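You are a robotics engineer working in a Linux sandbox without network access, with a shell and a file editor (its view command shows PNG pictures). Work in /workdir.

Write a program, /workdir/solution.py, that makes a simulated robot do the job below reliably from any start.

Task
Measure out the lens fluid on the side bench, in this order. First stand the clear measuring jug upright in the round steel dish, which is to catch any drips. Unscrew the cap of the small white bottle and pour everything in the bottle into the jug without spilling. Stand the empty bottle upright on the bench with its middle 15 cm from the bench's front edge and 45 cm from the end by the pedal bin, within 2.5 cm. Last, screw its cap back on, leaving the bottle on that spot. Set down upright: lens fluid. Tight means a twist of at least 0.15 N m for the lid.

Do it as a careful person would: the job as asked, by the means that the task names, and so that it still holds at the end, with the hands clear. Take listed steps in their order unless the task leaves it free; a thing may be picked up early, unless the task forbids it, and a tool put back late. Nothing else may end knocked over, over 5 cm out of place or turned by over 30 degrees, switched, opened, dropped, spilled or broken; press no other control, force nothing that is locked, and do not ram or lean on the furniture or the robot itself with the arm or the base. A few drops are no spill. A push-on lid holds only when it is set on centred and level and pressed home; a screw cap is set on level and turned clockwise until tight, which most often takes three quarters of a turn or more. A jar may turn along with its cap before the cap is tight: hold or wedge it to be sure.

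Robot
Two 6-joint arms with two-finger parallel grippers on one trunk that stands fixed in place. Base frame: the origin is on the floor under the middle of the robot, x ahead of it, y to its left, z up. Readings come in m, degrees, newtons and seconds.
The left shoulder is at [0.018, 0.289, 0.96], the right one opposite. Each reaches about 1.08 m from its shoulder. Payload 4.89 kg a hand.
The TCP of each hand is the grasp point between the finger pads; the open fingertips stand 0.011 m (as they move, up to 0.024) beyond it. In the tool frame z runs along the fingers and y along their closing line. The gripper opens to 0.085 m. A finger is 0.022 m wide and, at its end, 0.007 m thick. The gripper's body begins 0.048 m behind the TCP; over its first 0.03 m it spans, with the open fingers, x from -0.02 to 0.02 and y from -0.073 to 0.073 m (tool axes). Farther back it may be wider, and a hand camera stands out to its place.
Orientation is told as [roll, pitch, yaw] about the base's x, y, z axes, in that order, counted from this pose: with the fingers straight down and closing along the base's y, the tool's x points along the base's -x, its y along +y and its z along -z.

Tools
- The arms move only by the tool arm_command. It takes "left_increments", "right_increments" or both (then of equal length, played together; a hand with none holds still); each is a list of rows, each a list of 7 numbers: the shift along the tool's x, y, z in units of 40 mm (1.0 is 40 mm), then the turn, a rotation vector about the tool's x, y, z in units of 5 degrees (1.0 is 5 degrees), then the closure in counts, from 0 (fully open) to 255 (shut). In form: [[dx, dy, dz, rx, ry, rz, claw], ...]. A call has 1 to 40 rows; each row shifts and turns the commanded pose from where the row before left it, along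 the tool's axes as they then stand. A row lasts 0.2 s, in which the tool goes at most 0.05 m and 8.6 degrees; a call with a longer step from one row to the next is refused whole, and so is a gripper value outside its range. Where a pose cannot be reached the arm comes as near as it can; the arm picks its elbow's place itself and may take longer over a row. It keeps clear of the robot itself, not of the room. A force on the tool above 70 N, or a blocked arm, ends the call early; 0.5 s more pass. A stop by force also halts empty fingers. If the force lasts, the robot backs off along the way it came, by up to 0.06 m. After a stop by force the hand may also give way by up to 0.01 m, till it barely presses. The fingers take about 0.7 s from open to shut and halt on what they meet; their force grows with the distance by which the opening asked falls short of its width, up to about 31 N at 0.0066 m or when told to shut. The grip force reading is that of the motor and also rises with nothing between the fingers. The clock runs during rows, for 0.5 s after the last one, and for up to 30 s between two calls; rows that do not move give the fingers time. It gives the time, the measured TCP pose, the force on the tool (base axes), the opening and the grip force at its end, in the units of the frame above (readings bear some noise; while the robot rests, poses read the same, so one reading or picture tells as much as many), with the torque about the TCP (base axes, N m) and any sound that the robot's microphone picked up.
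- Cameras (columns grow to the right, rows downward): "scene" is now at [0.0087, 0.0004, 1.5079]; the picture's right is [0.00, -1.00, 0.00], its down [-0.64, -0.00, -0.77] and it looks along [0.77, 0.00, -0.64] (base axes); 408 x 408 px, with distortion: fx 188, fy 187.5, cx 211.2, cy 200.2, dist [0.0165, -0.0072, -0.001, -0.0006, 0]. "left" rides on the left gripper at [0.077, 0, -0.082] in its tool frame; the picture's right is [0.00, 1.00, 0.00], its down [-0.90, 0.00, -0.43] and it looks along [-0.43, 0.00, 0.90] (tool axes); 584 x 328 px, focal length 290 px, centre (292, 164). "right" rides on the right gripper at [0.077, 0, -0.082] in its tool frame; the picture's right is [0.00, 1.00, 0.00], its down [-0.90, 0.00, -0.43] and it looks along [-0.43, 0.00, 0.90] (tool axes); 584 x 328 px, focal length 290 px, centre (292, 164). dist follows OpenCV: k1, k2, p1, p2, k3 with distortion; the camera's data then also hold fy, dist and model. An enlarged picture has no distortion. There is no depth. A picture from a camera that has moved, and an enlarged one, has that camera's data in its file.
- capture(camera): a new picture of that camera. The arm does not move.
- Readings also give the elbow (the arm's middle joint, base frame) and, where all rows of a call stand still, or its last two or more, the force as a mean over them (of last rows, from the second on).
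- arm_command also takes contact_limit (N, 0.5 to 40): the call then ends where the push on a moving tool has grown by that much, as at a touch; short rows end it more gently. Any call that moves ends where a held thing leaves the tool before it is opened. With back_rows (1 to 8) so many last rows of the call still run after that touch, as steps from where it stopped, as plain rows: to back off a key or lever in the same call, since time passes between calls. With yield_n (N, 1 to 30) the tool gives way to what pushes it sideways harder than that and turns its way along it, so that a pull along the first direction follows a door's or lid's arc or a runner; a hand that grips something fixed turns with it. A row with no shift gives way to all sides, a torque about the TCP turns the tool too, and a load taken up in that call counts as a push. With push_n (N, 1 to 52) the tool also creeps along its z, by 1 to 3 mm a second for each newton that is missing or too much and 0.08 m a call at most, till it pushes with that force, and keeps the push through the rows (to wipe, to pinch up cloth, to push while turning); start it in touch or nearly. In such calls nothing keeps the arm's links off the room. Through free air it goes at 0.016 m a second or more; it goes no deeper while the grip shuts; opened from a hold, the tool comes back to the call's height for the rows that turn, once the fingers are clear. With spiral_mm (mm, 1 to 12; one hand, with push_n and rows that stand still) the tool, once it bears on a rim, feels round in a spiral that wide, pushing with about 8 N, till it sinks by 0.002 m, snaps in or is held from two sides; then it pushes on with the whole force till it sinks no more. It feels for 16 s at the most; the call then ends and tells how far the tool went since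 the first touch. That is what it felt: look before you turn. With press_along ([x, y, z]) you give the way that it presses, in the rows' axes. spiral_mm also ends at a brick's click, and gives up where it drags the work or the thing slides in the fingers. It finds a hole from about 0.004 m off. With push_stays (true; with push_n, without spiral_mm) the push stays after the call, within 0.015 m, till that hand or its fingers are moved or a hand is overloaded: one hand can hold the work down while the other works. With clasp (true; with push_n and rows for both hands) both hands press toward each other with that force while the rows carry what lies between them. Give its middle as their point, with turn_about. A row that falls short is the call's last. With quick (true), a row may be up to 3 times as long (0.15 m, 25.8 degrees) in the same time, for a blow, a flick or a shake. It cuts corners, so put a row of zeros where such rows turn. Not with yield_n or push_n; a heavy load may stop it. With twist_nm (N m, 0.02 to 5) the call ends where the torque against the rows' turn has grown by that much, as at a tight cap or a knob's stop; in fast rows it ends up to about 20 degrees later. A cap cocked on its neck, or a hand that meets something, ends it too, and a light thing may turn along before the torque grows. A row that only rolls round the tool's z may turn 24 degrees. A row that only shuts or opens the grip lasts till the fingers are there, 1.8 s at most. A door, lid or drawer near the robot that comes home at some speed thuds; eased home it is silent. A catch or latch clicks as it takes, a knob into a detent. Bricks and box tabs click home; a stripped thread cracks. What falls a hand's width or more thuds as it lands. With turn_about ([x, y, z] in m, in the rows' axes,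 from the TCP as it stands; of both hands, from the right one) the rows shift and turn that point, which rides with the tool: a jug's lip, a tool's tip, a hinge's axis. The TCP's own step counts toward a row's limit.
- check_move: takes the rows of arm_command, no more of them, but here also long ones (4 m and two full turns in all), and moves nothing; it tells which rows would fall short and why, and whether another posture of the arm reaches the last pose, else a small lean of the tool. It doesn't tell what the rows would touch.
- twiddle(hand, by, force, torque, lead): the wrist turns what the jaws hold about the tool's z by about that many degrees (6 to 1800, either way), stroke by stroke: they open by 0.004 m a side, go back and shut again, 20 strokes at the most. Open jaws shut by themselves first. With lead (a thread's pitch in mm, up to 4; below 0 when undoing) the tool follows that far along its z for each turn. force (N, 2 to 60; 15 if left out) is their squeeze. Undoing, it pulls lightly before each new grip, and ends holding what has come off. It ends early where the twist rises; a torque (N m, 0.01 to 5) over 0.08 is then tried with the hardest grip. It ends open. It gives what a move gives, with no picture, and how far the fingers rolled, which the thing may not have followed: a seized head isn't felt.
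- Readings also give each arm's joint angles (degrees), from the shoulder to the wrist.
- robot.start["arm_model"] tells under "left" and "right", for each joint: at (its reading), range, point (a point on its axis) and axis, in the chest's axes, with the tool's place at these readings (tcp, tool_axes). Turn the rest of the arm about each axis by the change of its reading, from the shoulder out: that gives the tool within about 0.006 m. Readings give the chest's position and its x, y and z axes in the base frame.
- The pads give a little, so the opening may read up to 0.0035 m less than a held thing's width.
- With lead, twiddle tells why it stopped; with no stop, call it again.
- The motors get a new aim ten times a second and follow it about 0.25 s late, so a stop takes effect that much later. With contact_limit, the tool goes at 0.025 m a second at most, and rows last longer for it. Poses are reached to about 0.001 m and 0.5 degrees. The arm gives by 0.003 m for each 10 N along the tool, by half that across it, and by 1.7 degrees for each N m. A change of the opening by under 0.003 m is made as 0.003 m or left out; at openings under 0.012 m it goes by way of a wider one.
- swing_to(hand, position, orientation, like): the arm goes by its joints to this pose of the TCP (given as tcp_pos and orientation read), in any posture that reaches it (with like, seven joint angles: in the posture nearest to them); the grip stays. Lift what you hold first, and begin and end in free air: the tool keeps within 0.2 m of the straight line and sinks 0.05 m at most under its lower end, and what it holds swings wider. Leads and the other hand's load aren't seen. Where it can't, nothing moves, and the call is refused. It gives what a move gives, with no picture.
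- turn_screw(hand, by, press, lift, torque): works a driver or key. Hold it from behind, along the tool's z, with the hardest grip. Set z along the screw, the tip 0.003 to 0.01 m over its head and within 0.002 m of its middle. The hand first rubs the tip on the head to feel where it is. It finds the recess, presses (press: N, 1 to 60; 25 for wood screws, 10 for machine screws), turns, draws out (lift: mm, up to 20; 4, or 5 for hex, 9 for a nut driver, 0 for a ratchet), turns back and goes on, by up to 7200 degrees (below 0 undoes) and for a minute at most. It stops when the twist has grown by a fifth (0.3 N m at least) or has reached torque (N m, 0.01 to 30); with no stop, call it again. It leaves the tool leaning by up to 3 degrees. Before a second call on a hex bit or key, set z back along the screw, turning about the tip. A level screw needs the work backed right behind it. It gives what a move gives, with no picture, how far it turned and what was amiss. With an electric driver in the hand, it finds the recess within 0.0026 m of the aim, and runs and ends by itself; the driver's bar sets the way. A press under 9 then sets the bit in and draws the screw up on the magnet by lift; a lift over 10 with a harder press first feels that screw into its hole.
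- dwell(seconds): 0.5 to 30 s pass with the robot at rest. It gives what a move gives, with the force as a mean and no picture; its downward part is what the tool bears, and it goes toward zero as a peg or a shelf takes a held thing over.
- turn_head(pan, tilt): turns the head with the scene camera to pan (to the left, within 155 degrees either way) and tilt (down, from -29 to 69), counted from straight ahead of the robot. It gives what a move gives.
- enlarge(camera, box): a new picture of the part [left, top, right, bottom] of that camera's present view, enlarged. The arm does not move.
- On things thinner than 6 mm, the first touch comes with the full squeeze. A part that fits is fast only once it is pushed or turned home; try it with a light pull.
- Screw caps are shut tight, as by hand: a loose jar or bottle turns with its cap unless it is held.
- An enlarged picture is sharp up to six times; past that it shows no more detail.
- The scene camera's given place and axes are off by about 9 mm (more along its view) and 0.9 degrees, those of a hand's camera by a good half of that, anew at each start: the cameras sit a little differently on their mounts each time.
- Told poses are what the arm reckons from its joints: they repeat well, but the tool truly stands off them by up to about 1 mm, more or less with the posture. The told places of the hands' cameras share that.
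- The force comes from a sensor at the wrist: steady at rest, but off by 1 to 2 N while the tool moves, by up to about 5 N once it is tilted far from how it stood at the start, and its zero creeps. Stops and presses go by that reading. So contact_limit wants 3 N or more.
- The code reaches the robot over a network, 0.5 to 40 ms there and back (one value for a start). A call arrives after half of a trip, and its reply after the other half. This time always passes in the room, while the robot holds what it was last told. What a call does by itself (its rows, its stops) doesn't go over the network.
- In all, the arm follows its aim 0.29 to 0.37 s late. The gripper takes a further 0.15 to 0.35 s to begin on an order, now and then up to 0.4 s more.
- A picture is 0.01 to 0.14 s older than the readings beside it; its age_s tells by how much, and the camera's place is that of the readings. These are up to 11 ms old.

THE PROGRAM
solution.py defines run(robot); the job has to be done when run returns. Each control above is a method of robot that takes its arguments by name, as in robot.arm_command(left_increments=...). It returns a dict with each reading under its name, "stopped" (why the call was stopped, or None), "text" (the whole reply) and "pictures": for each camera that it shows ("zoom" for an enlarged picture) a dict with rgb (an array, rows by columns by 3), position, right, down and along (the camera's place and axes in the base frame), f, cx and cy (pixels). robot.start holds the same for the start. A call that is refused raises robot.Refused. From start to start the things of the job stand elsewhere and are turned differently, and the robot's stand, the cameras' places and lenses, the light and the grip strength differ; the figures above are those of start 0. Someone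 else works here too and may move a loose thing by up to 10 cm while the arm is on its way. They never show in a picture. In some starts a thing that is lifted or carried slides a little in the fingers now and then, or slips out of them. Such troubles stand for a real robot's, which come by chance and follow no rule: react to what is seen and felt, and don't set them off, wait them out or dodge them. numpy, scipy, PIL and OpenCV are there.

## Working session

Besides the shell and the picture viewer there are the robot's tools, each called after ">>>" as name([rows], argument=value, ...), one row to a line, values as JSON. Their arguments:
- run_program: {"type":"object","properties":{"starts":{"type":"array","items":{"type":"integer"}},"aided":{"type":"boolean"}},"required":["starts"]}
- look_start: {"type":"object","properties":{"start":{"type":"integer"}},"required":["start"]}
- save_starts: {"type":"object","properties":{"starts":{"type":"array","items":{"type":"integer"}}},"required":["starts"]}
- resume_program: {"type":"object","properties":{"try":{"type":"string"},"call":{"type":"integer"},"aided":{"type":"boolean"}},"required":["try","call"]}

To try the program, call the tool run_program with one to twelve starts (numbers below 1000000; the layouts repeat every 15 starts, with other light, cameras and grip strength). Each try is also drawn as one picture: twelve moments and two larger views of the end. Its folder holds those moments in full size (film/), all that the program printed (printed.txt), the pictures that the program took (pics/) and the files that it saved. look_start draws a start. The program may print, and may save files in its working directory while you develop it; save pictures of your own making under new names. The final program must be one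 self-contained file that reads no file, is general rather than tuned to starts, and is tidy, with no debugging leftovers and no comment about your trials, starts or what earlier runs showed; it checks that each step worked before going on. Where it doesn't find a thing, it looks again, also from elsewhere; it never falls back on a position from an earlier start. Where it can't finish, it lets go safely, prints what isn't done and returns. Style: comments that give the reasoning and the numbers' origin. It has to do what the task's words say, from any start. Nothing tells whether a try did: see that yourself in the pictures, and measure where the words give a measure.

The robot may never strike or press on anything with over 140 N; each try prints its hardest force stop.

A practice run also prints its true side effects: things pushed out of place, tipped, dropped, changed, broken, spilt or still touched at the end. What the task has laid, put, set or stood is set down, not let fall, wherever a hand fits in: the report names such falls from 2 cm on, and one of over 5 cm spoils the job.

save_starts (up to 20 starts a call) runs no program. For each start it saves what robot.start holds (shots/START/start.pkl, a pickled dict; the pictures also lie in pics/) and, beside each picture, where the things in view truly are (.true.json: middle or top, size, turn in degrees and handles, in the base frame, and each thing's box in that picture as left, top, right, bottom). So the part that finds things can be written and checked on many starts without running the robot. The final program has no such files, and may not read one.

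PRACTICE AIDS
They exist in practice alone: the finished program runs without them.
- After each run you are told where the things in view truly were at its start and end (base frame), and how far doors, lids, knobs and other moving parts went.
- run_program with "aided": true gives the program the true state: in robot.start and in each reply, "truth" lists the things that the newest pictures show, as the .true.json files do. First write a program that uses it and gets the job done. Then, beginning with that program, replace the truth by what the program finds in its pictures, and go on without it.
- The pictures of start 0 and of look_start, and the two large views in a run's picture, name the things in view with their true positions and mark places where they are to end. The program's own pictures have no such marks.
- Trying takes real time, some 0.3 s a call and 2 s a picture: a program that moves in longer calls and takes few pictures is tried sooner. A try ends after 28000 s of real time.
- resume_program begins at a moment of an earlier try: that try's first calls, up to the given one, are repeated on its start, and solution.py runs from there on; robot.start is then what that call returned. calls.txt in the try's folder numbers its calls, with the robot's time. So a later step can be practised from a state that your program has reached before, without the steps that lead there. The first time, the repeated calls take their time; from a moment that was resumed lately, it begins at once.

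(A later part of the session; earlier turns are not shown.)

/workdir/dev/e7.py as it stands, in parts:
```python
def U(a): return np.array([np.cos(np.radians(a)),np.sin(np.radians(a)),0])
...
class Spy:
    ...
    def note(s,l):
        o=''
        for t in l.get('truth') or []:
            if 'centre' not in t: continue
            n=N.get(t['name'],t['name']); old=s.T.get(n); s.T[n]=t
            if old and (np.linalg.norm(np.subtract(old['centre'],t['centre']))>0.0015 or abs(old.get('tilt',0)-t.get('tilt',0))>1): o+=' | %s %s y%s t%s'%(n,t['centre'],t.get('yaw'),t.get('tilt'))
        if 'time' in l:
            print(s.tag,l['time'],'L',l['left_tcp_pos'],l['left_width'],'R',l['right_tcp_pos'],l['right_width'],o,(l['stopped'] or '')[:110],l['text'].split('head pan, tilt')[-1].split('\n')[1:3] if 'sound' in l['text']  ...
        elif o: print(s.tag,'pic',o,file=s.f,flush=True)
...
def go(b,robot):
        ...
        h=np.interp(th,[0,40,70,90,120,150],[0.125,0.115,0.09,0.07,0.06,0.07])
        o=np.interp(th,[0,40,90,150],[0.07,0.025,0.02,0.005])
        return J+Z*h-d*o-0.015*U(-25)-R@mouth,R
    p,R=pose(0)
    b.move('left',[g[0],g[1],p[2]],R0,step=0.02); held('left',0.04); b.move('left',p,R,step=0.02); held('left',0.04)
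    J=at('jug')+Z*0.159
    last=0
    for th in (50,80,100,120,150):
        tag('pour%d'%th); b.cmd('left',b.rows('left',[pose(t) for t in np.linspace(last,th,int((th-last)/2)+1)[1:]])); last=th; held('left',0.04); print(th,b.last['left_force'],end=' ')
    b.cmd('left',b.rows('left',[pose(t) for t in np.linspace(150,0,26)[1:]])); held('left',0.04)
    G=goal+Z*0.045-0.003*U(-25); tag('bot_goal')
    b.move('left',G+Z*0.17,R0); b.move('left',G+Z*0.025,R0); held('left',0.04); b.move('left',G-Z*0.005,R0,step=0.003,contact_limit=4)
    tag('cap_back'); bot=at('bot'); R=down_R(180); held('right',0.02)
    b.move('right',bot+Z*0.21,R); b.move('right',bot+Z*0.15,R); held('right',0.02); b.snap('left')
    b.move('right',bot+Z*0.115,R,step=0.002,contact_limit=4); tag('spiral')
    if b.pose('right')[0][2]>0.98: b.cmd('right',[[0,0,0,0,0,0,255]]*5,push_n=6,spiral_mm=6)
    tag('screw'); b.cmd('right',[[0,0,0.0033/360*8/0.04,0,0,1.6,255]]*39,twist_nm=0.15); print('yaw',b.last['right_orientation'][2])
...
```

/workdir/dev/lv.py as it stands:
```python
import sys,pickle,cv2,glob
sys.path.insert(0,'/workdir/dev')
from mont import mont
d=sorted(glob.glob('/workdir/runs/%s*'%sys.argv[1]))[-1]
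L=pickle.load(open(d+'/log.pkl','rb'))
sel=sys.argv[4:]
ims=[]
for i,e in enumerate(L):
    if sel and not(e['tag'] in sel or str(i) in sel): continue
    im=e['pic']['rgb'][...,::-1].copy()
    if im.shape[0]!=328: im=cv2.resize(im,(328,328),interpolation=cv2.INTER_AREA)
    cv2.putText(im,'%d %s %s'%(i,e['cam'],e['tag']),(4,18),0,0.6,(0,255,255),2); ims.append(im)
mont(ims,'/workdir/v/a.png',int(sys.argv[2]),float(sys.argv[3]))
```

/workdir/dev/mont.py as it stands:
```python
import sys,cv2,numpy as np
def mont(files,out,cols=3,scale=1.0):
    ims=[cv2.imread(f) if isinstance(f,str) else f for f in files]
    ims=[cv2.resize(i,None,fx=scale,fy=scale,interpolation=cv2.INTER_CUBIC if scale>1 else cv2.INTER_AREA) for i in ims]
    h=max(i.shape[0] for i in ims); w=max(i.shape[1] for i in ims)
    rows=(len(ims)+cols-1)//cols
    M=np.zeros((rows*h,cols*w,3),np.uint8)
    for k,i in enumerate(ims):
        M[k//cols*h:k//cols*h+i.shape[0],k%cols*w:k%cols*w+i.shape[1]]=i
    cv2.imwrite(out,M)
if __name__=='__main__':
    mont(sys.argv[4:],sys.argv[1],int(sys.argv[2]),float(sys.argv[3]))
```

```bash
cd /workdir; sed 's/L \[[^]]*\] [0-9.]* //' runs/011_start4/trace.txt | cut -c1-150; echo; sed 's/stopped in row.*hand)://; s/the force on the tool changed.*/CONTACT/' runs/011_start8/trace.txt | tail -n +14 | cut -c1-200; for i in 1 2 3 5 6 7 8; do echo $i; grep jug_ runs/011_start$i/trace.txt | grep '|' | sed 's/L \[[^]]*\] [0-9.]* //; s/stopped.*//'; done
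```

```text
 0.0 R [0.377, -0.2877, 1.3096] 0.0853   
jug_app 3.9 R [0.7207, -0.4542, 1.0553] 0.0387  | bolt [0.915, -0.375, 0.859] y-158.0 t0 | bolt [0.885, -0.32, 0.859] y-175.0 t0 | washer [1.02, -0.37
jug_app 4.8 R [0.7214, -0.454, 1.0551] 0.0387  | bolt [0.9, -0.43, 0.859] y166.0 t0 | bolt [0.915, -0.375, 0.859] y-158.0 t0 | bolt [0.885, -0.32, 0.8
jug_app 6.5 R [0.7209, -0.454, 0.9847] 0.0387  | jug [0.826, -0.39, 0.922] y2.0 t0 | bolt [0.9, -0.43, 0.859] y166.0 t0 | bolt [0.915, -0.375, 0.859] 
jug_app 8.4 R [0.7209, -0.454, 0.9847] 0.0  | bolt [0.9, -0.43, 0.859] y166.0 t0 | bolt [0.915, -0.375, 0.859] y-158.0 t0 | bolt [0.885, -0.32, 0.859]
jug_lift 10.4 R [0.7207, -0.454, 1.04] 0.0  | bolt [0.9, -0.43, 0.859] y166.0 t0 | bolt [0.915, -0.375, 0.859] y-158.0 t0 | bolt [0.885, -0.32, 0.859]
jug_lift 13.9 R [0.7207, -0.454, 1.04] 0.0  | bolt [0.9, -0.43, 0.859] y166.0 t0 | bolt [0.915, -0.375, 0.859] y-158.0 t0 | bolt [0.885, -0.32, 0.859]
jug_lift pic  | bolt [0.9, -0.43, 0.859] y166.0 t0 | bolt [0.915, -0.375, 0.859] y-158.0 t0 | bolt [0.885, -0.32, 0.859] y-175.0 t0 | washer [1.02, -0
jug_lift pic  | bolt [0.9, -0.43, 0.859] y166.0 t0 | bolt [0.915, -0.375, 0.859] y-158.0 t0 | bolt [0.885, -0.32, 0.859] y-175.0 t0 | washer [1.02, -0
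jug_lift pic  | bolt [0.9, -0.43, 0.859] y166.0 t0 | bolt [0.915, -0.375, 0.859] y-158.0 t0 | bolt [0.885, -0.32, 0.859] y-175.0 t0 | washer [1.02, -0

bot_app 27.4 L [0.705, 0.0134, 1.0396] 0.085 R [0.5499, -0.3002, 1.2] 0.0281  | bolt [0.885, -0.32, 0.859] y-175.0 t0  
bot_app 28.8 L [0.7046, 0.014, 0.9198] 0.085 R [0.55, -0.3002, 1.2] 0.0281  | bolt [0.915, -0.375, 0.859] y-158.0 t0  
bot_app 30.6 L [0.7733, -0.0202, 0.8943] 0.085 R [0.55, -0.3001, 1.2] 0.0281  | bolt [0.885, -0.32, 0.859] y-175.0 t0 | bolt [0.915, -0.375, 0.859] y-158.0 t0 | washer [1.02, -0.32, 0.851] y-180.0 t0 
bot_app 32.4 L [0.7733, -0.0201, 0.8943] 0.0519 R [0.5501, -0.3002, 1.1999] 0.0281  | bolt [0.885, -0.32, 0.859] y-175.0 t0 | bolt [0.915, -0.375, 0.859] y-158.0 t0 | washer [1.02, -0.32, 0.851] y-180
bot_lift 33.6 L [0.7732, -0.0201, 0.9201] 0.0519 R [0.5501, -0.3001, 1.1999] 0.0281  | bot [0.777, -0.02, 0.931] y-74.0 t0 | lid [0.776, -0.02, 0.98] y-74.0 t0 | bolt [0.885, -0.32, 0.859] y-175.0 t0 
bot_carry 35.6 L [0.648, 0.0212, 0.9197] 0.0519 R [0.5502, -0.3002, 1.1998] 0.0281  | bot [0.651, 0.021, 0.93] y-73.0 t1 | lid [0.65, 0.021, 0.979] y-73.0 t1 | bolt [0.885, -0.32, 0.859] y-175.0 t0  
bot_set 37.9 L [0.6473, 0.0215, 0.8945] 0.0519 R [0.5501, -0.3002, 1.1999] 0.0281  | bot [0.651, 0.021, 0.905] y-72.0 t0 | lid [0.651, 0.021, 0.954] y-72.0 t0  CONTACT
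cap_app 41.2 L [0.6473, 0.0218, 0.8945] 0.0519 R [0.6507, 0.0212, 1.0399] 0.0449   
cap_app 44.6 L [0.6473, 0.0215, 0.8945] 0.0519 R [0.6507, 0.0206, 0.9696] 0.0449   
cap_app 46.4 L [0.6474, 0.0214, 0.8945] 0.0519 R [0.6508, 0.0204, 0.9699] 0.0277   
unscrew 51.4 L [0.6476, 0.0209, 0.8943] 0.0519 R [0.6506, 0.0209, 0.9723] 0.0277  | lid [0.651, 0.02, 0.956] y148.0 t0  
unscrew 53.0 L [0.6474, 0.0216, 0.8944] 0.0519 R [0.6513, 0.0205, 0.9725] 0.0382   
unscrew 54.8 L [0.6474, 0.0216, 0.8944] 0.0519 R [0.6513, 0.0204, 0.9716] 0.0382   
unscrew 56.4 L [0.6475, 0.0212, 0.8944] 0.0519 R [0.6504, 0.0206, 0.9716] 0.0273   
unscrew 59.4 L [0.6473, 0.0213, 0.8944] 0.0519 R [0.6508, 0.0203, 0.9731] 0.0273  | lid [0.651, 0.02, 0.958] y-92.0 t0  
cap_lift 61.2 L [0.6473, 0.0213, 0.8944] 0.0519 R [0.6511, 0.0202, 0.9931] 0.0273  | lid [0.651, 0.02, 0.978] y-92.0 t0  
cap_lift 62.6 L [0.6473, 0.0213, 0.8944] 0.0519 R [0.6508, 0.0208, 1.0531] 0.0273  | lid [0.651, 0.021, 1.038] y-92.0 t0  
cap_away 65.7 L [0.6474, 0.0217, 0.8944] 0.0519 R [0.5196, -0.2999, 1.151] 0.0273  | lid [0.519, -0.3, 1.136] y-112.0 t0  
bot_up 68.1 L [0.6473, 0.022, 1.0685] 0.0519 R [0.5198, -0.2994, 1.1505] 0.0273  | bot [0.651, 0.021, 1.079] y-72.0 t0 | lid [0.52, -0.299, 1.135] y-112.0 t0  
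bot_up 70.3 L [0.6832, -0.1303, 1.0684] 0.0519 R [0.5198, -0.2995, 1.1505] 0.0273  | bot [0.687, -0.131, 1.079] y-72.0 t0 | bolt [0.915, -0.375, 0.859] y-158.0 t0 | bolt [0.9, -0.43, 0.859] y166.0 t0 
pour50 75.9 L [0.6851, -0.1251, 1.0745] 0.0515 R [0.5198, -0.2994, 1.1505] 0.0273  | bot [0.685, -0.133, 1.081] y-60.0 t50 | bolt [0.885, -0.32, 0.859] y-175.0 t0 | bolt [0.915, -0.375, 0.859] y-158.0
pour80 79.5 L [0.6896, -0.1162, 1.0778] 0.0515 R [0.5198, -0.2995, 1.1505] 0.0273  | bot [0.687, -0.124, 1.079] y-36.0 t80 | bolt [0.885, -0.32, 0.859] y-175.0 t0 | bolt [0.915, -0.375, 0.859] y-158.0
pour100 82.1 L [0.6879, -0.1187, 1.0869] 0.0515 R [0.5198, -0.2995, 1.1505] 0.0273  | bot [0.686, -0.126, 1.085] y-16.0 t100 | bolt [0.885, -0.32, 0.859] y-175.0 t0 | bolt [0.915, -0.375, 0.859] y-158
pour120 84.7 L [0.6829, -0.1303, 1.1009] 0.0515 R [0.5198, -0.2995, 1.1505] 0.0273  | bot [0.682, -0.137, 1.096] y1.0 t120 | bolt [0.885, -0.32, 0.859] y-175.0 t0 | bolt [0.915, -0.375, 0.859] y-158.0
pour150 88.3 L [0.67, -0.1592, 1.1361] 0.0511 R [0.5197, -0.2995, 1.1505] 0.0273  | bot [0.664, -0.161, 1.125] y16.0 t150 | bolt [0.885, -0.32, 0.859] y-175.0 t0 | bolt [0.915, -0.375, 0.859] y-158.0 
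pour150 93.9 L [0.6837, -0.1294, 1.0685] 0.0511 R [0.5197, -0.2995, 1.1505] 0.0273  | bot [0.68, -0.126, 1.079] y-70.0 t1 | bolt [0.885, -0.32, 0.859] y-175.0 t0 | bolt [0.915, -0.375, 0.859] y-158.0 
bot_goal 95.3 L [0.7369, -0.0478, 1.0649] 0.0511 R [0.5198, -0.2994, 1.1505] 0.0273  | bot [0.731, -0.044, 1.075] y-70.0 t2 | bolt [0.885, -0.32, 0.859] y-175.0 t0 | bolt [0.915, -0.375, 0.859] y-158.
bot_goal 96.9 L [0.7371, -0.0492, 0.9207] 0.0511 R [0.5195, -0.2994, 1.1507] 0.0273  | bot [0.727, -0.043, 0.93] y-69.0 t1 | bolt [0.885, -0.32, 0.859] y-175.0 t0 | bolt [0.915, -0.375, 0.859] y-158.0
bot_goal 99.7 L [0.738, -0.0491, 0.8954] 0.0511 R [0.5196, -0.2994, 1.1506] 0.0273  | bot [0.728, -0.043, 0.905] y-70.0 t1 | bolt [0.885, -0.32, 0.859] y-175.0 t0 | bolt [0.915, -0.375, 0.859] y-158.0
cap_back 102.7 L [0.738, -0.0489, 0.8954] 0.0511 R [0.7283, -0.0431, 1.0604] 0.0273  | lid [0.728, -0.043, 1.045] y-52.0 t0 | bolt [0.885, -0.32, 0.859] y-175.0 t0 | bolt [0.915, -0.375, 0.859] y-158.
cap_back 103.9 L [0.7376, -0.0492, 0.8955] 0.0511 R [0.7271, -0.0429, 0.9986] 0.0273  | lid [0.727, -0.043, 0.983] y-52.0 t0 | bolt [0.885, -0.32, 0.859] y-175.0 t0 | bolt [0.915, -0.375, 0.859] y-158
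cap_back pic  | bolt [0.885, -0.32, 0.859] y-175.0 t0 | bolt [0.915, -0.375, 0.859] y-158.0 t0 | bolt [0.9, -0.43, 0.859] y166.0 t0
cap_back 107.5 L [0.7378, -0.0493, 0.8953] 0.0511 R [0.7284, -0.0429, 0.9727] 0.0273  | lid [0.728, -0.043, 0.957] y-52.0 t0 | bolt [0.885, -0.32, 0.859] y-175.0 t0 | bolt [0.915, -0.375, 0.859] y-158
screw 110.5 L [0.7382, -0.0496, 0.8952] 0.0511 R [0.7285, -0.0438, 0.972] 0.0273  | bolt [0.885, -0.32, 0.859] y-175.0 t0 | bolt [0.915, -0.375, 0.859] y-158.0 t0 | bolt [0.9, -0.43, 0.859] y166.0 t0 
screw 111.8 L [0.738, -0.0497, 0.8954] 0.0511 R [0.7284, -0.0436, 0.972] 0.0273  | bolt [0.885, -0.32, 0.859] y-175.0 t0 | bolt [0.915, -0.375, 0.859] y-158.0 t0 | bolt [0.9, -0.43, 0.859] y166.0 t0  
off 113.4 L [0.738, -0.0492, 0.8955] 0.0511 R [0.7284, -0.0438, 0.9721] 0.0425  | bolt [0.885, -0.32, 0.859] y-175.0 t0 | bolt [0.915, -0.375, 0.859] y-158.0 t0 | bolt [0.9, -0.43, 0.859] y166.0 t0  
off 114.6 L [0.7383, -0.0492, 0.8953] 0.0511 R [0.7284, -0.0434, 1.0418] 0.0425  | bolt [0.885, -0.32, 0.859] y-175.0 t0 | bolt [0.915, -0.375, 0.859] y-158.0 t0 | bolt [0.9, -0.43, 0.859] y166.0 t0  
off 116.4 L [0.7384, -0.0492, 0.8953] 0.085 R [0.7283, -0.0434, 1.0417] 0.0425  | lid [0.727, -0.043, 0.956] y-138.0 t0 | bolt [0.885, -0.32, 0.859] y-175.0 t0 | bolt [0.915, -0.375, 0.859] y-158.0 t0
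off 117.8 L [0.6523, -0.0067, 0.9258] 0.085 R [0.7283, -0.0434, 1.0416] 0.0425  | bolt [0.885, -0.32, 0.859] y-175.0 t0 | bolt [0.915, -0.375, 0.859] y-158.0 t0  
1
jug_app 4.2 R [0.7121, -0.4129, 1.0549] 0.0388  | jug [0.788, -0.373, 0.922] y-179.0 t0 | bolt [0.935, -0.27, 0.859] y-175.0 t0 | bolt [0.965, -0.325, 0.859] y-158.0 t0  
jug_app 5.5 R [0.7649, -0.4154, 1.0548] 0.0388  | jug [0.809, -0.374, 0.922] y-178.0 t0 | bolt [0.95, -0.38, 0.859] y166.0 t0 | bolt [0.965, -0.325, 0.859] y-158.0 t0 | bolt [0.935, -0.27, 0.859] y-175.0 t0  
jug_app 7.2 R [0.7647, -0.4155, 0.9856] 0.0407  | jug [0.8, -0.376, 0.926] y-176.0 t7 | bolt [0.95, -0.38, 0.859] y166.0 t0 | bolt [0.965, -0.325, 0.859] y-158.0 t0 | bolt [0.935, -0.27, 0.859] y-175.0 t0  
jug_app 9.0 R [0.7654, -0.4154, 0.987] 0.0034  | jug [0.786, -0.377, 0.924] y-164.0 t2 | bolt [0.95, -0.38, 0.859] y166.0 t0 | bolt [0.965, -0.325, 0.859] y-158.0 t0 | bolt [0.935, -0.27, 0.859] y-175.0 t0  
jug_lift 10.8 R [0.765, -0.4157, 1.0377] 0.003  | jug [0.784, -0.379, 0.972] y-164.0 t5 | bolt [0.95, -0.38, 0.859] y166.0 t0 | bolt [0.965, -0.325, 0.859] y-158.0 t0 | bolt [0.935, -0.27, 0.859] y-175.0 t0  
jug_carry 13.9 R [0.7098, -0.1998, 1.0398] 0.003  | jug [0.729, -0.163, 0.975] y-164.0 t4 | bolt [0.965, -0.325, 0.859] y-158.0 t0 | bolt [0.95, -0.38, 0.859] y166.0 t0  
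jug_carry 14.7 R [0.7076, -0.2014, 1.0397] 0.003  | jug [0.727, -0.164, 0.975] y-164.0 t4 | bolt [0.935, -0.27, 0.859] y-175.0 t0 | bolt [0.965, -0.325, 0.859] y-158.0 t0 | bolt [0.95, -0.38, 0.859] y166.0 t0  
jug_set 17.5 R [0.7084, -0.2014, 1.0044] 0.003  | jug [0.727, -0.164, 0.94] y-164.0 t4 | bolt [0.935, -0.27, 0.859] y-175.0 t0 | bolt [0.965, -0.325, 0.859] y-158.0 t0 | bolt [0.95, -0.38, 0.859] y166.0 t0 
jug_set 19.3 R [0.7084, -0.2013, 1.0043] 0.0281  | jug [0.726, -0.166, 0.936] y-164.0 t0 | bolt [0.935, -0.27, 0.859] y-175.0 t0 | bolt [0.965, -0.325, 0.859] y-158.0 t0 | bolt [0.95, -0.38, 0.859] y166.0 t0  
jug_set 20.4 R [0.7075, -0.201, 1.0343] 0.0281  | bolt [0.935, -0.27, 0.859] y-175.0 t0 | bolt [0.965, -0.325, 0.859] y-158.0 t0 | bolt [0.95, -0.38, 0.859] y166.0 t0  
2
jug_app 3.7 R [0.624, -0.3921, 1.0548] 0.0379  | bolt [0.885, -0.27, 0.859] y-175.0 t0 | bolt [0.915, -0.325, 0.859] y-158.0 t0  
jug_app 4.5 R [0.6238, -0.3924, 1.0551] 0.0379  | bolt [0.9, -0.38, 0.859] y166.0 t0 | bolt [0.885, -0.27, 0.859] y-175.0 t0 | bolt [0.915, -0.325, 0.859] y-158.0 t0  
jug_app 6.4 R [0.624, -0.3929, 0.9855] 0.0379  | bolt [0.9, -0.38, 0.859] y166.0 t0 | bolt [0.885, -0.27, 0.859] y-175.0 t0 | bolt [0.915, -0.325, 0.859] y-158.0 t0  
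jug_app 8.3 R [0.6247, -0.3929, 0.9877] 0.004  | jug [0.674, -0.352, 0.923] y-4.0 t1 | bolt [0.9, -0.38, 0.859] y166.0 t0 | bolt [0.885, -0.27, 0.859] y-175.0 t0 | bolt [0.915, -0.325, 0.859] y-158.0 t0  
jug_lift 10.1 R [0.6244, -0.3917, 1.0373] 0.0036  | jug [0.672, -0.354, 0.969] y-5.0 t5 | bolt [0.9, -0.38, 0.859] y166.0 t0 | bolt [0.885, -0.27, 0.859] y-175.0 t0 | bolt [0.915, -0.325, 0.859] y-158.0 t0  
jug_carry 14.1 R [0.8436, -0.1574, 1.0404] 0.0036  | jug [0.892, -0.119, 0.974] y-5.0 t4 | bolt [0.885, -0.27, 0.859] y-175.0 t0 | bolt [0.915, -0.325, 0.859] y-158.0 t0 | bolt [0.9, -0.38, 0.859] y166.0 t0  
jug_carry 14.9 R [0.8461, -0.1578, 1.0396] 0.0036  | jug [0.895, -0.119, 0.973] y-5.0 t4 | bolt [0.885, -0.27, 0.859] y-175.0 t0 | bolt [0.915, -0.325, 0.859] y-158.0 t0 | bolt [0.9, -0.38, 0.859] y166.0 t0  
jug_set 17.8 R [0.8448, -0.1579, 1.0043] 0.0036  | jug [0.894, -0.119, 0.938] y-5.0 t3 | bolt [0.885, -0.27, 0.859] y-175.0 t0 | bolt [0.915, -0.325, 0.859] y-158.0 t0 | bolt [0.9, -0.38, 0.859] y166.0 t0 
jug_set 19.4 R [0.8449, -0.1579, 1.0043] 0.0281  | jug [0.892, -0.12, 0.936] y-6.0 t0 | bolt [0.885, -0.27, 0.859] y-175.0 t0 | bolt [0.915, -0.325, 0.859] y-158.0 t0 | bolt [0.9, -0.38, 0.859] y166.0 t0  
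jug_set 20.4 R [0.8451, -0.1577, 1.0346] 0.0281  | bolt [0.885, -0.27, 0.859] y-175.0 t0 | bolt [0.915, -0.325, 0.859] y-158.0 t0 | bolt [0.9, -0.38, 0.859] y166.0 t0  
3
jug_app 3.9 R [0.6609, -0.3833, 1.0549] 0.0378  | bolt [0.885, -0.27, 0.859] y-175.0 t0 | bolt [0.915, -0.325, 0.859] y-158.0 t0  
jug_app 4.7 R [0.6611, -0.3823, 1.0548] 0.0378  | bolt [0.9, -0.38, 0.859] y166.0 t0 | bolt [0.885, -0.27, 0.859] y-175.0 t0 | bolt [0.915, -0.325, 0.859] y-158.0 t0  
jug_app 6.4 R [0.6615, -0.3823, 0.9844] 0.0378  | bolt [0.9, -0.38, 0.859] y166.0 t0 | bolt [0.885, -0.27, 0.859] y-175.0 t0 | bolt [0.915, -0.325, 0.859] y-158.0 t0  
jug_app 8.4 R [0.6622, -0.3818, 0.9871] 0.0047  | jug [0.711, -0.342, 0.923] y-11.0 t2 | bolt [0.9, -0.38, 0.859] y166.0 t0 | bolt [0.885, -0.27, 0.859] y-175.0 t0 | bolt [0.915, -0.325, 0.859] y-158.0 t0  
jug_lift 10.3 R [0.6609, -0.3828, 1.0372] 0.0047  | jug [0.708, -0.346, 0.97] y-12.0 t5 | bolt [0.9, -0.38, 0.859] y166.0 t0 | bolt [0.885, -0.27, 0.859] y-175.0 t0 | bolt [0.915, -0.325, 0.859] y-158.0 t0  
jug_carry 13.6 R [0.8117, -0.1873, 1.0396] 0.0047  | jug [0.859, -0.15, 0.973] y-12.0 t4 | bolt [0.885, -0.27, 0.859] y-175.0 t0 | bolt [0.915, -0.325, 0.859] y-158.0 t0 | bolt [0.9, -0.38, 0.859] y166.0 t0  
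jug_carry 14.4 R [0.8096, -0.1877, 1.0399] 0.0047  | jug [0.857, -0.15, 0.974] y-12.0 t4 | bolt [0.885, -0.27, 0.859] y-175.0 t0 | bolt [0.915, -0.325, 0.859] y-158.0 t0 | bolt [0.9, -0.38, 0.859] y166.0 t0  
jug_set 17.3 R [0.8102, -0.1866, 1.0035] 0.0047  | jug [0.858, -0.148, 0.938] y-12.0 t3 | bolt [0.885, -0.27, 0.859] y-175.0 t0 | bolt [0.915, -0.325, 0.859] y-158.0 t0 | bolt [0.9, -0.38, 0.859] y166.0 t0 
jug_set 18.9 R [0.8103, -0.1864, 1.0036] 0.0281  | jug [0.857, -0.149, 0.936] y-11.0 t0 | bolt [0.885, -0.27, 0.859] y-175.0 t0 | bolt [0.915, -0.325, 0.859] y-158.0 t0 | bolt [0.9, -0.38, 0.859] y166.0 t0  
jug_set 20.0 R [0.8103, -0.1874, 1.0347] 0.0281  | bolt [0.885, -0.27, 0.859] y-175.0 t0 | bolt [0.915, -0.325, 0.859] y-158.0 t0 | bolt [0.9, -0.38, 0.859] y166.0 t0  
5
jug_app 3.9 R [0.6621, -0.4129, 1.0547] 0.0384  | bolt [0.885, -0.27, 0.859] y-175.0 t0 | bolt [0.915, -0.325, 0.859] y-158.0 t0  
jug_app 4.8 R [0.662, -0.4133, 1.0546] 0.0384  | bolt [0.9, -0.38, 0.859] y166.0 t0 | bolt [0.885, -0.27, 0.859] y-175.0 t0 | bolt [0.915, -0.325, 0.859] y-158.0 t0  
jug_app 6.4 R [0.6616, -0.4125, 0.986] 0.0384  | bolt [0.9, -0.38, 0.859] y166.0 t0 | bolt [0.885, -0.27, 0.859] y-175.0 t0 | bolt [0.915, -0.325, 0.859] y-158.0 t0  
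jug_app 8.3 R [0.6621, -0.4123, 0.9881] 0.0053  | jug [0.682, -0.371, 0.924] y-177.0 t1 | bolt [0.9, -0.38, 0.859] y166.0 t0 | bolt [0.885, -0.27, 0.859] y-175.0 t0 | bolt [0.915, -0.325, 0.859] y-158.0 t0  
jug_lift 10.2 R [0.6624, -0.4116, 1.038] 0.0053  | jug [0.681, -0.374, 0.971] y-178.0 t5 | bolt [0.9, -0.38, 0.859] y166.0 t0 | bolt [0.885, -0.27, 0.859] y-175.0 t0 | bolt [0.915, -0.325, 0.859] y-158.0 t0  
jug_carry 13.1 R [0.6537, -0.2042, 1.039] 0.0053  | jug [0.672, -0.165, 0.972] y-177.0 t4 | bolt [0.885, -0.27, 0.859] y-175.0 t0 | bolt [0.915, -0.325, 0.859] y-158.0 t0 | bolt [0.9, -0.38, 0.859] y166.0 t0  
jug_carry 13.9 R [0.6534, -0.2051, 1.0398] 0.0053  | jug [0.673, -0.167, 0.973] y-177.0 t4 | bolt [0.885, -0.27, 0.859] y-175.0 t0 | bolt [0.915, -0.325, 0.859] y-158.0 t0 | bolt [0.9, -0.38, 0.859] y166.0 t0  
jug_set 16.7 R [0.6541, -0.205, 1.0062] 0.0053  | jug [0.673, -0.166, 0.94] y-177.0 t4 | bolt [0.885, -0.27, 0.859] y-175.0 t0 | bolt [0.915, -0.325, 0.859] y-158.0 t0 | bolt [0.9, -0.38, 0.859] y166.0 t0 
jug_set 18.6 R [0.6541, -0.2051, 1.0061] 0.0281  | jug [0.673, -0.167, 0.936] y-178.0 t0 | bolt [0.885, -0.27, 0.859] y-175.0 t0 | bolt [0.915, -0.325, 0.859] y-158.0 t0 | bolt [0.9, -0.38, 0.859] y166.0 t0  
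jug_set 19.4 R [0.6537, -0.205, 1.0356] 0.0281  | bolt [0.885, -0.27, 0.859] y-175.0 t0 | bolt [0.915, -0.325, 0.859] y-158.0 t0 | bolt [0.9, -0.38, 0.859] y166.0 t0  
6
jug_app 3.3 R [0.6616, -0.4132, 1.0547] 0.0381  | bolt [0.885, -0.27, 0.859] y-175.0 t0 | bolt [0.915, -0.325, 0.859] y-158.0 t0 | washer [1.02, -0.32, 0.851] y-180.0 t0 | washer [1.02, -0.27, 0.851] y-180.0 t0  
jug_app 4.3 R [0.6615, -0.4123, 1.0549] 0.0381  | bolt [0.9, -0.38, 0.859] y166.0 t0 | bolt [0.885, -0.27, 0.859] y-175.0 t0 | bolt [0.915, -0.325, 0.859] y-158.0 t0 | washer [1.02, -0.37, 0.851] y-180.0 t0 | washer [1.02, -0.32, 0.851] y-180.0 t0 | washer [1.02, -0.27, 0.851] y-180.0 t0  
jug_app 6.0 R [0.6622, -0.4133, 0.985] 0.0381  | bolt [0.9, -0.38, 0.859] y166.0 t0 | bolt [0.885, -0.27, 0.859] y-175.0 t0 | bolt [0.915, -0.325, 0.859] y-158.0 t0 | washer [1.02, -0.37, 0.851] y-180.0 t0 | washer [1.02, -0.32, 0.851] y-180.0 t0 | washer [1.02, -0.27, 0.851] y-180.0 t0  
jug_app 8.1 R [0.6625, -0.4131, 0.9875] 0.0053  | jug [0.684, -0.372, 0.924] y-180.0 t1 | bolt [0.9, -0.38, 0.859] y166.0 t0 | bolt [0.885, -0.27, 0.859] y-175.0 t0 | bolt [0.915, -0.325, 0.859] y-158.0 t0 | washer [1.02, -0.37, 0.851] y-180.0 t0 | washer [1.02, -0.32, 0.851] y-180.0 t0 | washer [1.02, -0.27, 0.851] y-180.0 t0  
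jug_lift 10.0 R [0.6623, -0.4125, 1.0374] 0.0048  | jug [0.681, -0.374, 0.971] y-179.0 t5 | bolt [0.9, -0.38, 0.859] y166.0 t0 | bolt [0.885, -0.27, 0.859] y-175.0 t0 | bolt [0.915, -0.325, 0.859] y-158.0 t0 | washer [1.02, -0.37, 0.851] y-180.0 t0 | washer [1.02, -0.32, 0.851] y-180.0 t0 | washer [1.02, -0.27, 0.851] y-180.0 t0  
jug_carry 12.8 R [0.6802, -0.2167, 1.0393] 0.0048  | jug [0.699, -0.177, 0.973] y-179.0 t4 | bolt [0.885, -0.27, 0.859] y-175.0 t0 | bolt [0.915, -0.325, 0.859] y-158.0 t0 | bolt [0.9, -0.38, 0.859] y166.0 t0 | washer [1.02, -0.32, 0.851] y-180.0 t0 | washer [1.02, -0.37, 0.851] y-180.0 t0  
jug_carry 13.7 R [0.6801, -0.2168, 1.0398] 0.0048  | bolt [0.885, -0.27, 0.859] y-175.0 t0 | bolt [0.915, -0.325, 0.859] y-158.0 t0 | bolt [0.9, -0.38, 0.859] y166.0 t0 | washer [1.02, -0.27, 0.851] y-180.0 t0 | washer [1.02, -0.32, 0.851] y-180.0 t0 | washer [1.02, -0.37, 0.851] y-180.0 t0  
jug_set 16.6 R [0.6804, -0.2168, 1.0039] 0.0048  | jug [0.701, -0.176, 0.939] y-179.0 t3 | bolt [0.885, -0.27, 0.859] y-175.0 t0 | bolt [0.915, -0.325, 0.859] y-158.0 t0 | bolt [0.9, -0.38, 0.859] y166.0 t0 | washer [1.02, -0.27, 0.851] y-180.0 t0 | washer [1.02, -0.32, 0.851] y-180.0 t0 | washer [1.02, -0.37, 0.851] y-180.0 t0 
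jug_set 18.3 R [0.6796, -0.2166, 1.0039] 0.0281  | jug [0.7, -0.176, 0.936] y-179.0 t0 | bolt [0.885, -0.27, 0.859] y-175.0 t0 | bolt [0.915, -0.325, 0.859] y-158.0 t0 | bolt [0.9, -0.38, 0.859] y166.0 t0 | washer [1.02, -0.27, 0.851] y-180.0 t0 | washer [1.02, -0.32, 0.851] y-180.0 t0 | washer [1.02, -0.37, 0.851] y-180.0 t0  
jug_set 19.4 R [0.6802, -0.2167, 1.0345] 0.0281  | bolt [0.885, -0.27, 0.859] y-175.0 t0 | bolt [0.915, -0.325, 0.859] y-158.0 t0 | bolt [0.9, -0.38, 0.859] y166.0 t0 | washer [1.02, -0.27, 0.851] y-180.0 t0 | washer [1.02, -0.32, 0.851] y-180.0 t0 | washer [1.02, -0.37, 0.851] y-180.0 t0  
7
jug_app 3.9 R [0.6489, -0.4047, 1.055] 0.0385  | bolt [0.885, -0.27, 0.859] y-175.0 t0 | bolt [0.915, -0.325, 0.859] y-158.0 t0 | washer [1.02, -0.32, 0.851] y-180.0 t0 | washer [1.02, -0.27, 0.851] y-180.0 t0  
jug_app 4.8 R [0.6488, -0.4045, 1.0545] 0.0385  | bolt [0.9, -0.38, 0.859] y166.0 t0 | bolt [0.885, -0.27, 0.859] y-175.0 t0 | bolt [0.915, -0.325, 0.859] y-158.0 t0 | washer [1.02, -0.37, 0.851] y-180.0 t0 | washer [1.02, -0.32, 0.851] y-180.0 t0 | washer [1.02, -0.27, 0.851] y-180.0 t0  
jug_app 6.5 R [0.648, -0.404, 0.9851] 0.0385  | bolt [0.9, -0.38, 0.859] y166.0 t0 | bolt [0.885, -0.27, 0.859] y-175.0 t0 | bolt [0.915, -0.325, 0.859] y-158.0 t0 | washer [1.02, -0.37, 0.851] y-180.0 t0 | washer [1.02, -0.32, 0.851] y-180.0 t0 | washer [1.02, -0.27, 0.851] y-180.0 t0  
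jug_app 8.4 R [0.6489, -0.4036, 0.9875] 0.0048  | jug [0.67, -0.358, 0.924] y168.0 t2 | bolt [0.9, -0.38, 0.859] y166.0 t0 | bolt [0.885, -0.27, 0.859] y-175.0 t0 | bolt [0.915, -0.325, 0.859] y-158.0 t0 | washer [1.02, -0.37, 0.851] y-180.0 t0 | washer [1.02, -0.32, 0.851] y-180.0 t0 | washer [1.02, -0.27, 0.851] y-180.0 t0  
jug_lift 10.3 R [0.648, -0.4035, 1.0379] 0.0048  | jug [0.667, -0.361, 0.971] y167.0 t5 | bolt [0.9, -0.38, 0.859] y166.0 t0 | bolt [0.885, -0.27, 0.859] y-175.0 t0 | bolt [0.915, -0.325, 0.859] y-158.0 t0 | washer [1.02, -0.37, 0.851] y-180.0 t0 | washer [1.02, -0.32, 0.851] y-180.0 t0 | washer [1.02, -0.27, 0.851] y-180.0 t0  
jug_carry 13.6 R [0.7795, -0.1808, 1.0387] 0.0048  | jug [0.799, -0.138, 0.973] y168.0 t4 | bolt [0.885, -0.27, 0.859] y-175.0 t0 | bolt [0.915, -0.325, 0.859] y-158.0 t0 | bolt [0.9, -0.38, 0.859] y166.0 t0 | washer [1.02, -0.32, 0.851] y-180.0 t0 | washer [1.02, -0.37, 0.851] y-180.0 t0  
jug_carry 14.5 R [0.7803, -0.1824, 1.04] 0.0048  | jug [0.8, -0.139, 0.974] y168.0 t4 | bolt [0.885, -0.27, 0.859] y-175.0 t0 | bolt [0.915, -0.325, 0.859] y-158.0 t0 | bolt [0.9, -0.38, 0.859] y166.0 t0 | washer [1.02, -0.27, 0.851] y-180.0 t0 | washer [1.02, -0.32, 0.851] y-180.0 t0 | washer [1.02, -0.37, 0.851] y-180.0 t0  
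jug_set 17.4 R [0.7805, -0.1823, 1.004] 0.0048  | jug [0.801, -0.138, 0.939] y168.0 t3 | bolt [0.885, -0.27, 0.859] y-175.0 t0 | bolt [0.915, -0.325, 0.859] y-158.0 t0 | bolt [0.9, -0.38, 0.859] y166.0 t0 | washer [1.02, -0.27, 0.851] y-180.0 t0 | washer [1.02, -0.32, 0.851] y-180.0 t0 | washer [1.02, -0.37, 0.851] y-180.0 t0 
jug_set 19.1 R [0.7805, -0.1823, 1.004] 0.0281  | jug [0.801, -0.139, 0.936] y168.0 t0 | bolt [0.885, -0.27, 0.859] y-175.0 t0 | bolt [0.915, -0.325, 0.859] y-158.0 t0 | bolt [0.9, -0.38, 0.859] y166.0 t0 | washer [1.02, -0.27, 0.851] y-180.0 t0 | washer [1.02, -0.32, 0.851] y-180.0 t0 | washer [1.02, -0.37, 0.851] y-180.0 t0  
jug_set 20.2 R [0.7797, -0.1818, 1.035] 0.0281  | bolt [0.885, -0.27, 0.859] y-175.0 t0 | bolt [0.915, -0.325, 0.859] y-158.0 t0 | bolt [0.9, -0.38, 0.859] y166.0 t0 | washer [1.02, -0.27, 0.851] y-180.0 t0 | washer [1.02, -0.32, 0.851] y-180.0 t0 | washer [1.02, -0.37, 0.851] y-180.0 t0  
8
jug_app 4.4 R [0.6988, -0.4327, 1.0545] 0.0382  | bolt [0.885, -0.32, 0.859] y-175.0 t0 | bolt [0.915, -0.375, 0.859] y-158.0 t0 | washer [1.02, -0.37, 0.851] y-180.0 t0 | washer [1.02, -0.32, 0.851] y-180.0 t0  
jug_app 5.2 R [0.6974, -0.4323, 1.0553] 0.0382  | bolt [0.9, -0.43, 0.859] y166.0 t0 | bolt [0.885, -0.32, 0.859] y-175.0 t0 | bolt [0.915, -0.375, 0.859] y-158.0 t0 | washer [1.02, -0.42, 0.851] y-180.0 t0 | washer [1.02, -0.37, 0.851] y-180.0 t0 | washer [1.02, -0.32, 0.851] y-180.0 t0  
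jug_app 6.8 R [0.6981, -0.4328, 0.9845] 0.0382  | bolt [0.9, -0.43, 0.859] y166.0 t0 | bolt [0.885, -0.32, 0.859] y-175.0 t0 | bolt [0.915, -0.375, 0.859] y-158.0 t0 | washer [1.02, -0.42, 0.851] y-180.0 t0 | washer [1.02, -0.37, 0.851] y-180.0 t0 | washer [1.02, -0.32, 0.851] y-180.0 t0  
jug_app 8.8 R [0.6985, -0.4327, 0.9869] 0.0047  | jug [0.749, -0.39, 0.923] y6.0 t2 | bolt [0.9, -0.43, 0.859] y166.0 t0 | bolt [0.885, -0.32, 0.859] y-175.0 t0 | bolt [0.915, -0.375, 0.859] y-158.0 t0 | washer [1.02, -0.42, 0.851] y-180.0 t0 | washer [1.02, -0.37, 0.851] y-180.0 t0 | washer [1.02, -0.32, 0.851] y-180.0 t0  
jug_lift 10.6 R [0.6987, -0.4326, 1.0376] 0.0047  | jug [0.748, -0.393, 0.971] y5.0 t5 | bolt [0.9, -0.43, 0.859] y166.0 t0 | bolt [0.885, -0.32, 0.859] y-175.0 t0 | bolt [0.915, -0.375, 0.859] y-158.0 t0 | washer [1.02, -0.42, 0.851] y-180.0 t0 | washer [1.02, -0.37, 0.851] y-180.0 t0 | washer [1.02, -0.32, 0.851] y-180.0 t0  
jug_carry 13.4 R [0.6351, -0.2383, 1.0402] 0.0047  | jug [0.684, -0.198, 0.973] y5.0 t5 | bolt [0.885, -0.32, 0.859] y-175.0 t0 | bolt [0.915, -0.375, 0.859] y-158.0 t0 | bolt [0.9, -0.43, 0.859] y166.0 t0 | washer [1.02, -0.37, 0.851] y-180.0 t0  
jug_carry 14.2 R [0.635, -0.2383, 1.0403] 0.0047  | bolt [0.885, -0.32, 0.859] y-175.0 t0 | bolt [0.915, -0.375, 0.859] y-158.0 t0 | bolt [0.9, -0.43, 0.859] y166.0 t0 | washer [1.02, -0.32, 0.851] y-180.0 t0 | washer [1.02, -0.37, 0.851] y-180.0 t0  
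jug_set 17.2 R [0.6354, -0.2382, 1.0034] 0.0047  | jug [0.685, -0.197, 0.938] y6.0 t3 | bolt [0.885, -0.32, 0.859] y-175.0 t0 | bolt [0.915, -0.375, 0.859] y-158.0 t0 | bolt [0.9, -0.43, 0.859] y166.0 t0 | washer [1.02, -0.32, 0.851] y-180.0 t0 | washer [1.02, -0.37, 0.851] y-180.0 t0 
jug_set 18.8 R [0.6354, -0.2382, 1.0034] 0.0281  | jug [0.683, -0.199, 0.936] y6.0 t0 | bolt [0.885, -0.32, 0.859] y-175.0 t0 | bolt [0.915, -0.375, 0.859] y-158.0 t0 | bolt [0.9, -0.43, 0.859] y166.0 t0 | washer [1.02, -0.32, 0.851] y-180.0 t0 | washer [1.02, -0.37, 0.851] y-180.0 t0  
jug_set 19.8 R [0.6345, -0.2381, 1.0344] 0.0281  | bolt [0.885, -0.32, 0.859] y-175.0 t0 | bolt [0.915, -0.375, 0.859] y-158.0 t0 | bolt [0.9, -0.43, 0.859] y166.0 t0 | washer [1.02, -0.32, 0.851] y-180.0 t0 | washer [1.02, -0.37, 0.851] y-180.0 t0  
```

```bash
cd /workdir
cat > dev/tr.py <<'E'
import re,sys,glob,numpy as np
for f in sorted(glob.glob('/workdir/runs/%s*/trace.txt'%sys.argv[1])):
    o=[];prev={}
    for l in open(f):
        m=re.search(r'^(\S*) ([\d.]+) L (\[.*?\]) ([\d.]+) R (\[.*?\]) ([\d.]+)',l)
        if not m: continue
        for n,i in(('bot',3),('lid',5),('jug',5),('dish',0)):
            k=re.search(r'\| %s (\[.*?\]) y(\S+) t(\d+)'%n,l)
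            if not k: continue
            tag=m[1]; c=np.array(eval(k[1]))
            if n=='lid' and (not 0.02<float(m[6])<0.0279): continue
            if n=='dish' or tag.endswith('app') or (n=='jug' and not tag.startswith('jug')):
                if n=='dish' or n=='bot' or float(m[6])>0.01: o.append('%s:%s@%s'%(tag,n,k[1]))
                continue
            d=c-np.array(eval(m[i])); v=round(np.linalg.norm(d)*1000)
            if n not in prev or abs(v-prev[n])>=3: o.append('%s:%s%s t%s w%s'%(tag,n,(d*1000).round().astype(int).tolist(),k[3],m[i+1])); prev[n]=v
    print(f.split('/')[-2],'; '.join(o))
E
python3 dev/tr.py 011
sed -i "s/if 'centre' not in t: continue/if t['name'] not in N: continue/; s/; print(th,b.last\['left_force'\],end=' ')//" dev/e7.py; cat dev/base.py dev/e7.py > solution.py
```

```text
011_start1 jug_app:jug@[0.788, -0.373, 0.922]; jug_app:jug@[0.809, -0.374, 0.922]; jug_app:jug@[0.8, -0.376, 0.926]; jug_lift:jug[19, 37, -66] t5 w0.003; bot_lift:bot[3, -2, 10] t0 w0.0528; unscrew:lid[-1, 0, -17] t0 w0.0277
011_start2 jug_lift:jug[48, 38, -68] t5 w0.0036; bot_lift:bot[4, 0, 9] t1 w0.0516; unscrew:lid[0, 1, -16] t0 w0.0276
011_start3 jug_lift:jug[47, 37, -67] t5 w0.0047; bot_lift:bot[3, -1, 10] t0 w0.0519; unscrew:lid[1, 0, -17] t0 w0.0273
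011_start4 jug_app:jug@[0.826, -0.39, 0.922]
011_start5 jug_lift:jug[19, 38, -67] t5 w0.0053; jug_set:jug[19, 38, -70] t0 w0.0281; bot_lift:bot[3, -1, 11] t0 w0.0532; unscrew:lid[0, -1, -15] t0 w0.0274
011_start6 jug_lift:jug[19, 38, -66] t5 w0.0048; jug_set:jug[20, 41, -68] t0 w0.0281; bot_lift:bot[4, -2, 10] t0 w0.052; unscrew:lid[1, 0, -15] t0 w0.0275
011_start7 jug_lift:jug[19, 43, -67] t5 w0.0048; bot_lift:bot[3, -2, 10] t0 w0.0514; unscrew:lid[0, 1, -17] t0 w0.0274; cap_lift:lid[1, -1, -12] t0 w0.0266; cap_back:lid[1, 0, -9] t1 w0.0266
011_start8 jug_lift:jug[49, 40, -67] t5 w0.0047; bot_lift:bot[4, 0, 11] t0 w0.0519; unscrew:lid[0, -1, -16] t0 w0.0277; pour80:bot[-3, -8, 1] t80 w0.0515; pour150:bot[-6, -2, -11] t150 w0.0511
```

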